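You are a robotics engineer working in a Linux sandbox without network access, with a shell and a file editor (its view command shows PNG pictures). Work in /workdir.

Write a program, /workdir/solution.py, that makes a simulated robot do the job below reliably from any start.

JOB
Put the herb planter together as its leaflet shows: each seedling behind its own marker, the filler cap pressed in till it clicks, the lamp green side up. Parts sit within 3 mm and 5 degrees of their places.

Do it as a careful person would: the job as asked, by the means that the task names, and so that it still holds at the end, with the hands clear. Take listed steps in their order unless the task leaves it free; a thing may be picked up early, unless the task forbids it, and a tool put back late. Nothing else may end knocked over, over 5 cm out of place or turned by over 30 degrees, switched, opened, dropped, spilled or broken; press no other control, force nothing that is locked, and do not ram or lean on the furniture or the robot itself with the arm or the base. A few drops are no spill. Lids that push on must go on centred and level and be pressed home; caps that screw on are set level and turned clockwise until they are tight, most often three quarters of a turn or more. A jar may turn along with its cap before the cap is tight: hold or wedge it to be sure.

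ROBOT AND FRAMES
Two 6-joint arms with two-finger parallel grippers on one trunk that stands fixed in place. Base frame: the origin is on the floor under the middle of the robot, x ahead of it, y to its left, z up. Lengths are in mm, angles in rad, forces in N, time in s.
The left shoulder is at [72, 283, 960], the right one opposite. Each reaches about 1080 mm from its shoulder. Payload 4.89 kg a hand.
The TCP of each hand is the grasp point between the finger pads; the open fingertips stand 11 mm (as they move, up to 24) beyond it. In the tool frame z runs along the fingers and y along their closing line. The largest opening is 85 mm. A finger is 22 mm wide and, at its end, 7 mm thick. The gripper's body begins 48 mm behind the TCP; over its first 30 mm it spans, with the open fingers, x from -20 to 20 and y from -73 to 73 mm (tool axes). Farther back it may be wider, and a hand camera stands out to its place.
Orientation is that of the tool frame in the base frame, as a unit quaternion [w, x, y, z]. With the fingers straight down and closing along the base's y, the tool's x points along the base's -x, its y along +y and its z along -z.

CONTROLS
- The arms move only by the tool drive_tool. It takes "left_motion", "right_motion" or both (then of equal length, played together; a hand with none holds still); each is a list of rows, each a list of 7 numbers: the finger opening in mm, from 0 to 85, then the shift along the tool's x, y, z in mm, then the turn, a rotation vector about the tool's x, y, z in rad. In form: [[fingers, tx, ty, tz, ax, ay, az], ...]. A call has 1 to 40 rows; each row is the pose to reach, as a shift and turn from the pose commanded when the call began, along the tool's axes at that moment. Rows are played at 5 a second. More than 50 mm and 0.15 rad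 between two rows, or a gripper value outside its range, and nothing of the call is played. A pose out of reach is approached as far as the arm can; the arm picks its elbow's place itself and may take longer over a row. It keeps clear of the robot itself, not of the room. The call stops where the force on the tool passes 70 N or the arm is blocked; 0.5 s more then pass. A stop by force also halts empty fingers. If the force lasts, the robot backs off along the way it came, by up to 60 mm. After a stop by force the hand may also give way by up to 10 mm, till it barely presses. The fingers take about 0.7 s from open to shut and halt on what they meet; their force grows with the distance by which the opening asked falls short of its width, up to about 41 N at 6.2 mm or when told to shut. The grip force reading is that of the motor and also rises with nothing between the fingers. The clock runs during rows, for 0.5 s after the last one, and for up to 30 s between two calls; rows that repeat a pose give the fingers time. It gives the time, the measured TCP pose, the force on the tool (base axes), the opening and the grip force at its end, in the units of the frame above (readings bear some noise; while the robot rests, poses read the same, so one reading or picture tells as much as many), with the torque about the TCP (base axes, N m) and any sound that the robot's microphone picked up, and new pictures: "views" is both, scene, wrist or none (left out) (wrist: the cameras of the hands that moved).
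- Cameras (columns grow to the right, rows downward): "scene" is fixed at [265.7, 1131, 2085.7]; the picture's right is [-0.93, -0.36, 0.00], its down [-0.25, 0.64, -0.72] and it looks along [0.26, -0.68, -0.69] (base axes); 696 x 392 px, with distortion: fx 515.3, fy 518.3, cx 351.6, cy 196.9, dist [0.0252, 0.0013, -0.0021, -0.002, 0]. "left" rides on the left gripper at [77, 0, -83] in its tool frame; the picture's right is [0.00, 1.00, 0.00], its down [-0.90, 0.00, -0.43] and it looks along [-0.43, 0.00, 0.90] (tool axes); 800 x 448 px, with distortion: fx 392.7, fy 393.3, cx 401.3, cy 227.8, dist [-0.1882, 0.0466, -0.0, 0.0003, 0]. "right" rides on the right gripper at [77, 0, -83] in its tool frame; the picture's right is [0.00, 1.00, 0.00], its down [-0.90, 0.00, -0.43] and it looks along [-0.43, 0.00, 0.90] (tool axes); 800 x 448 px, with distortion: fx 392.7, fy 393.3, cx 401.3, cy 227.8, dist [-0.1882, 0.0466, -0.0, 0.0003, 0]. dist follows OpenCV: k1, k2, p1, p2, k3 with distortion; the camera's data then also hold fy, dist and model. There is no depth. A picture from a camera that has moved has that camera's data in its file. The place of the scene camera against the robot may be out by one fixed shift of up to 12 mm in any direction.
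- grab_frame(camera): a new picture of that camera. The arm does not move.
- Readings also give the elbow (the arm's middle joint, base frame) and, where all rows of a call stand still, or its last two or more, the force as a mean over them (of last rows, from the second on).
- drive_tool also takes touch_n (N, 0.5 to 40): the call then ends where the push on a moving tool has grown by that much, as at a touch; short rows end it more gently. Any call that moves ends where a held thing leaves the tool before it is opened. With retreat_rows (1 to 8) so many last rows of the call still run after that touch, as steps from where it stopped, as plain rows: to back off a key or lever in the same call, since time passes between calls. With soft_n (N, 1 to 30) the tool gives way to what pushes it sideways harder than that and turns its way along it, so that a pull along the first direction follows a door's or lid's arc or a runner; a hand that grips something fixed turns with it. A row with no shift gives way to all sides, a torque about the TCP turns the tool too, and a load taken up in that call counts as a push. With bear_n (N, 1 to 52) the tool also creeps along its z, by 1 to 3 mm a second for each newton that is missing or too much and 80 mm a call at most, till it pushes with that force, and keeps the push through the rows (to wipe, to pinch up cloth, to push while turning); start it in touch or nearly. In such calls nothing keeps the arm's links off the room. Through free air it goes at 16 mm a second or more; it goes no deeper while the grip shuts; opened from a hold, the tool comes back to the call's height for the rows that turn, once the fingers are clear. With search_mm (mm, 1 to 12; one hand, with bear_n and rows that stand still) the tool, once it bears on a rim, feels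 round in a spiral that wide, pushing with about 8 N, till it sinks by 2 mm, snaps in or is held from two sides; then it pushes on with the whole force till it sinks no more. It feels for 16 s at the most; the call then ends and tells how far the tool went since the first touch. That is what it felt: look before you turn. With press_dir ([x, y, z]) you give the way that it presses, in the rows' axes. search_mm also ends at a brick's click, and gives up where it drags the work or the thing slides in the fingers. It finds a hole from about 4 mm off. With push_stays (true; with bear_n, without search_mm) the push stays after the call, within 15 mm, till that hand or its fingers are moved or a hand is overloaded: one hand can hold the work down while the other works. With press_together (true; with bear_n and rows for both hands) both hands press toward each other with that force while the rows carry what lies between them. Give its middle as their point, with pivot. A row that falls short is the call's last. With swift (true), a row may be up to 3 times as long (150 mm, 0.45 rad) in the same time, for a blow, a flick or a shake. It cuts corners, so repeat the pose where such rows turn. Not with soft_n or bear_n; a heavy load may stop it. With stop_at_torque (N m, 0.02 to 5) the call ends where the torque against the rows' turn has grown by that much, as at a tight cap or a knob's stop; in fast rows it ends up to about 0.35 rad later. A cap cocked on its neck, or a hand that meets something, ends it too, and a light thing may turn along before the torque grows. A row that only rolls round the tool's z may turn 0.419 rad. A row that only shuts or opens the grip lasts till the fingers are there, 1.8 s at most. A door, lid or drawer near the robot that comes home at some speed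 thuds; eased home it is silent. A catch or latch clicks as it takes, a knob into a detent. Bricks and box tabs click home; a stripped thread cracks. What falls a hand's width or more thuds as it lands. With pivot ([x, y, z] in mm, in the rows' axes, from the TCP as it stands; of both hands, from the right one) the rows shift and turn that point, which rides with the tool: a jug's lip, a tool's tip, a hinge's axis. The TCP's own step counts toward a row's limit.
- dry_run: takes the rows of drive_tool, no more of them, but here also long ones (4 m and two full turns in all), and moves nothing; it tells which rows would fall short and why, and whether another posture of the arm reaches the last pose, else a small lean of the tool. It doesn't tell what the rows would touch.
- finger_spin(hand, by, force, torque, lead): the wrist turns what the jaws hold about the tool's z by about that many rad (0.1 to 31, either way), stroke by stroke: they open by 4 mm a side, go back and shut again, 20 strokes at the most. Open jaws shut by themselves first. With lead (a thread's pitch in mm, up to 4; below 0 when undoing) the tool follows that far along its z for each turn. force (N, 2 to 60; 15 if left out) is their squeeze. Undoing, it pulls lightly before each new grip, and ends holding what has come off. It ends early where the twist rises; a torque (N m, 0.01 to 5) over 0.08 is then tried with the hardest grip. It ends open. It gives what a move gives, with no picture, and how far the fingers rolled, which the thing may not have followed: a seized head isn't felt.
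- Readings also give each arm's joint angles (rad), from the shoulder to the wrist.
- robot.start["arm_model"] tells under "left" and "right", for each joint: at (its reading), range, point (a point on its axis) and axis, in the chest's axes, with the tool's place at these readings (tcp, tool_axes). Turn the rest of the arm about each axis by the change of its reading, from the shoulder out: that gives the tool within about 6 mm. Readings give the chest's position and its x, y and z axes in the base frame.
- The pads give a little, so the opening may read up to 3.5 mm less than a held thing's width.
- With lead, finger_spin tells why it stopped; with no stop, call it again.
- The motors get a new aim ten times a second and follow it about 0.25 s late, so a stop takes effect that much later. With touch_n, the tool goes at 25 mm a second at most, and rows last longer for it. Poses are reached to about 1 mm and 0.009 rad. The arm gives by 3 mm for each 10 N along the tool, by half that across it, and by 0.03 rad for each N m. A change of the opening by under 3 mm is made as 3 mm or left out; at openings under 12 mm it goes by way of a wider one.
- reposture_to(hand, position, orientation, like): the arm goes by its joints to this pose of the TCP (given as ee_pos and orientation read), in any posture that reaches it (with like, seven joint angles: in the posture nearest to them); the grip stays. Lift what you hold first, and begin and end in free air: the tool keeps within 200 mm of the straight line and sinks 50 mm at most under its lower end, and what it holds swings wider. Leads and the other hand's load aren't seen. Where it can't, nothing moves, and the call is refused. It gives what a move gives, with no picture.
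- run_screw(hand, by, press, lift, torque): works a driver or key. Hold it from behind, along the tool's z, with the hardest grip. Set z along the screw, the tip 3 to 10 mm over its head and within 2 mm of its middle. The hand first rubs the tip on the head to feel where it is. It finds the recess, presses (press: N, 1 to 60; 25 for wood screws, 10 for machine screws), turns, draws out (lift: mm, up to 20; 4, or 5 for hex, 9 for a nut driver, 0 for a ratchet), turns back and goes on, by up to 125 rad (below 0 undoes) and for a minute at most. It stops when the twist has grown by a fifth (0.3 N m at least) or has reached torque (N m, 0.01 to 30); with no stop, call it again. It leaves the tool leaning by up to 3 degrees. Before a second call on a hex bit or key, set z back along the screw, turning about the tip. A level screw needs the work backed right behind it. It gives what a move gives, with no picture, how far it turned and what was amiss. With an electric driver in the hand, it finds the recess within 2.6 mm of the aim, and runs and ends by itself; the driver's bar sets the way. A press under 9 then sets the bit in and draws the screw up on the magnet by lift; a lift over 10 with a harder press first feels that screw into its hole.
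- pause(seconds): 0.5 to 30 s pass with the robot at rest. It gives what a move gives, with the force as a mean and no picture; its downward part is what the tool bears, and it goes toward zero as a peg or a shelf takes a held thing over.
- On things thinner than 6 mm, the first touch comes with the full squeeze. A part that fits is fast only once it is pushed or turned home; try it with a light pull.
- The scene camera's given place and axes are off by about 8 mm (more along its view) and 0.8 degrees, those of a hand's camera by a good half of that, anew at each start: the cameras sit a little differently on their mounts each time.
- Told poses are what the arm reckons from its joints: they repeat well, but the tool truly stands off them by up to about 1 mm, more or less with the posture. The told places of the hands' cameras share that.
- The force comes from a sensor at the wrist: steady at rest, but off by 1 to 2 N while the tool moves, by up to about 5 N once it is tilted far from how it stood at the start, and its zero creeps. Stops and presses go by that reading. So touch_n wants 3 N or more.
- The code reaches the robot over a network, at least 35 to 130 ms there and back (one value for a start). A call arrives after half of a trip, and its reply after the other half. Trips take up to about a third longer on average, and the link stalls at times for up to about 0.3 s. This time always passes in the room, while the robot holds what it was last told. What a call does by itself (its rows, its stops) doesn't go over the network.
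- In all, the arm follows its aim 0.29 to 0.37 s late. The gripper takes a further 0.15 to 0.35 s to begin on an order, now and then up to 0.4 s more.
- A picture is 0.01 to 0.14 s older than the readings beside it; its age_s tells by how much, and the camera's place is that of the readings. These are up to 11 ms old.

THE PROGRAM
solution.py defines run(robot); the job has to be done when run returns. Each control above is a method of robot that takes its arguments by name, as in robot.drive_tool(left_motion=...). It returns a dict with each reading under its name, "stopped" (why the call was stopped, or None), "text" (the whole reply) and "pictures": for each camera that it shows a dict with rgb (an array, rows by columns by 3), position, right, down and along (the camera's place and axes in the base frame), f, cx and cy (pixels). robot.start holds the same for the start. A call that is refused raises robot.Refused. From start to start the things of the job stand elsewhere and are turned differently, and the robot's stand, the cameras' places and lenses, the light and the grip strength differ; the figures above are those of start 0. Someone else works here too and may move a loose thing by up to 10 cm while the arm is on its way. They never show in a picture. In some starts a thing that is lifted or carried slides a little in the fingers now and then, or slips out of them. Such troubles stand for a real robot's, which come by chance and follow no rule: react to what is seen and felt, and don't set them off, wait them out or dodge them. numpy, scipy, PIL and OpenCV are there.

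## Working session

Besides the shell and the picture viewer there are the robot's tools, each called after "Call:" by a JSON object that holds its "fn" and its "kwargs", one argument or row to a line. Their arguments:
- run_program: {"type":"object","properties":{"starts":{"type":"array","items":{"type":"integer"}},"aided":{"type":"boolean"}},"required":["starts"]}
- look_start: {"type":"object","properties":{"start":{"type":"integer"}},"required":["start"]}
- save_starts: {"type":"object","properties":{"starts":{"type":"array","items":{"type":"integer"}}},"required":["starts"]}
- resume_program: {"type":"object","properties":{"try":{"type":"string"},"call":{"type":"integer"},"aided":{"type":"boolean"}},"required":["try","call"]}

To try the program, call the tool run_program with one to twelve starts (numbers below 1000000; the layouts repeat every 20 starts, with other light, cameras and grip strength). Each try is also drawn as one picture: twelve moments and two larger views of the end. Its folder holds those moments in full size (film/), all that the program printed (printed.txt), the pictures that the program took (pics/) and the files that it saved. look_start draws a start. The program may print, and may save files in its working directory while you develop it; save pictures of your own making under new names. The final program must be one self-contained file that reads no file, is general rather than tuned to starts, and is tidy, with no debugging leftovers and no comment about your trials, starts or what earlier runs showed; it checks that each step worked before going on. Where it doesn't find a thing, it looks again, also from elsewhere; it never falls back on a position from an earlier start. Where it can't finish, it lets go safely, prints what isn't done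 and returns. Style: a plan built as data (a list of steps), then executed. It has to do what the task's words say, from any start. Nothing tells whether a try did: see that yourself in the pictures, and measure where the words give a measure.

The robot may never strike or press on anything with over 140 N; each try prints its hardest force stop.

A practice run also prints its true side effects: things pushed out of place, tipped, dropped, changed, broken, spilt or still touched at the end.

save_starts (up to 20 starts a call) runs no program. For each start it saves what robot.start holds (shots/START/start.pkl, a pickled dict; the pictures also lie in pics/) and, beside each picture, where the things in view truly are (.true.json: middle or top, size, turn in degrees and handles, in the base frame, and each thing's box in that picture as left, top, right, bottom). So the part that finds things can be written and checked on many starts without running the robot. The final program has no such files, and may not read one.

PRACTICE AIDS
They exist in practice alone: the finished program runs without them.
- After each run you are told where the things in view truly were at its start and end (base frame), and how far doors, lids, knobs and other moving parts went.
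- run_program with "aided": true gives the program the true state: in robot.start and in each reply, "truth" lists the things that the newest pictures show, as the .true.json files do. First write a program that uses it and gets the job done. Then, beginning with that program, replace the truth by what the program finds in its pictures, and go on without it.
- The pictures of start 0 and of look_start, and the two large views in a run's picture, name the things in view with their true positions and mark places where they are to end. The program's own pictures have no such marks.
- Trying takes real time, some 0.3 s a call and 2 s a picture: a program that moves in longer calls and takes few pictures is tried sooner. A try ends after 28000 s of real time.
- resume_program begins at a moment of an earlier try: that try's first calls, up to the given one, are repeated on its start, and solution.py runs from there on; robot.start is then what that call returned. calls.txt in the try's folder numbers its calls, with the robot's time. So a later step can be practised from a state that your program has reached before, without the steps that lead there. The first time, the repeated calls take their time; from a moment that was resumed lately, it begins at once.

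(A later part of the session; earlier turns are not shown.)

View /workdir/runs/056_start600/film.png

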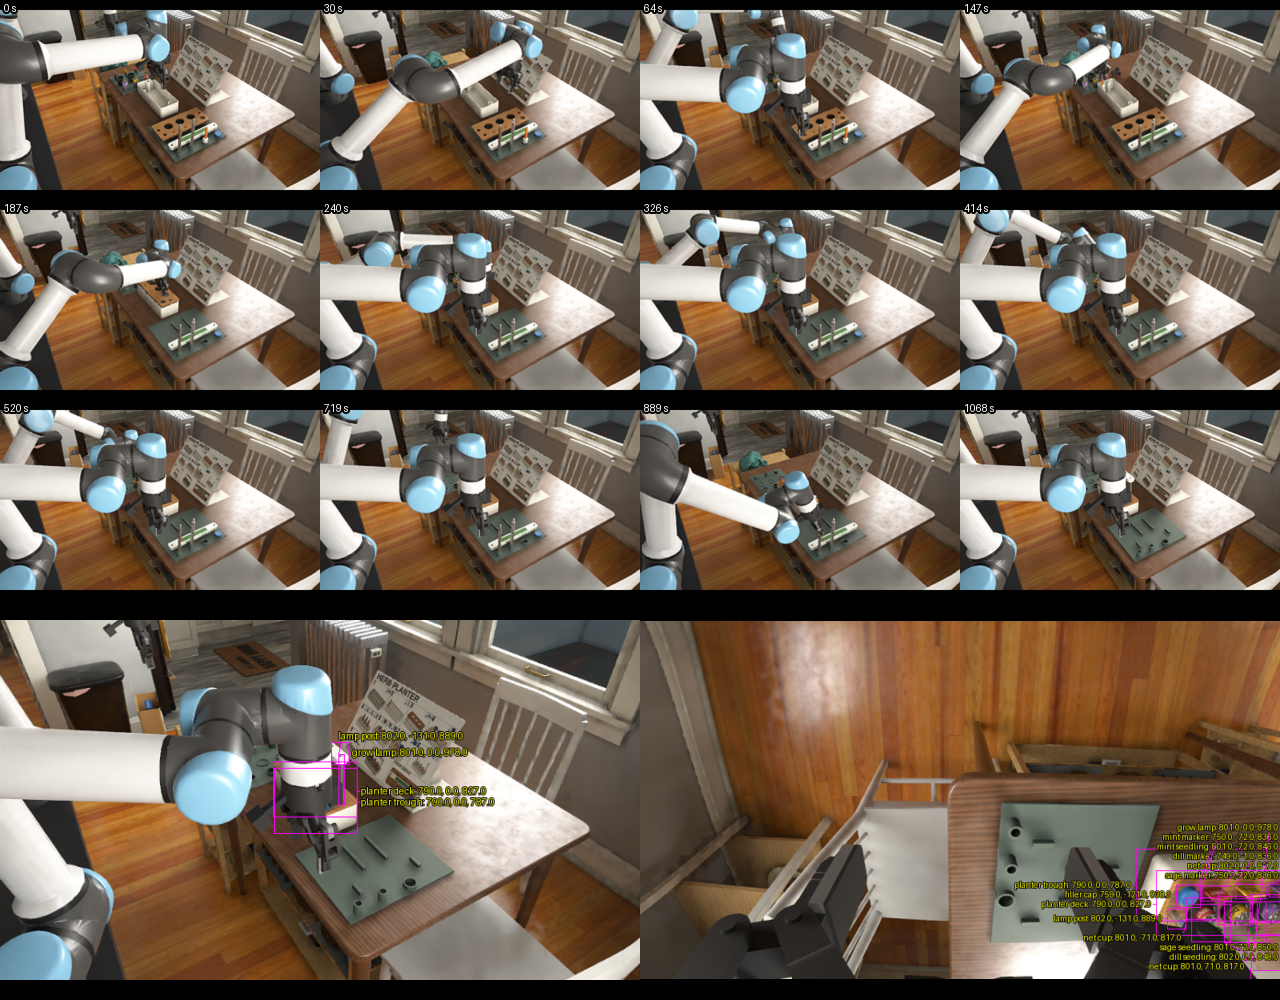

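```bash
cd /workdir; cat > dev/ends.py <<'EOF'
import cv2, glob, numpy as np
runs=['055_start519','055_start506']+sorted(r[5:] for r in glob.glob('runs/056_*'))+['055_start501']
ims=[]
for r in runs:
    f=sorted(glob.glob(f'runs/{r}/pics/*.png'))[-1]; im=cv2.imread(f)[20:400,140:660].copy()
    cv2.putText(im,r[-3:],(5,25),0,0.9,(0,255,255),2); ims.append(im)
cv2.imwrite('v/ends.png',np.vstack([np.hstack(ims[i:i+3]) for i in range(0,12,3)]))
EOF
python dev/ends.py; ls runs/055_start501/pics | head -20 | tr '\n' ' '
```

```text
000_left.json 000_left.png 000_right.json 000_right.png 000_scene.json 000_scene.png 003_right.json 003_right.png 005_right.json 005_right.png 006_right.json 006_right.png 008_right.json 008_right.png 010_right.json 010_right.png 012_right.json 012_right.png 017_left.json 017_left.png 
```

View /workdir/v/ends.png

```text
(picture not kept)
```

```bash
cd /workdir; cat > dev/leaf.py <<'EOF'
import cv2, glob, numpy as np
ims=[]
for r in ['055_start501','055_start502','055_start509','055_start513','056_start616','056_start608']:
    f=sorted(glob.glob(f'runs/{r}/pics/*.png'))[-1]; im=cv2.imread(f)[150:320,130:420]
    im=cv2.resize(im[::-1,::-1],None,fx=2.7,fy=2.7,interpolation=cv2.INTER_CUBIC)
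    cv2.putText(im,r[-3:],(5,25),0,0.9,(0,255,255),2); ims.append(im)
cv2.imwrite('v/leaf.png',np.vstack([np.hstack(ims[i:i+2]) for i in range(0,6,2)]))
EOF
python dev/leaf.py; grep -l "No click" runs/055_*/printed.txt runs/056_*/printed.txt; cmp solution.py runs/056_start600/solution.py && echo "solution.py is the tested file"
```

```text
solution.py is the tested file
```

View /workdir/v/leaf.png

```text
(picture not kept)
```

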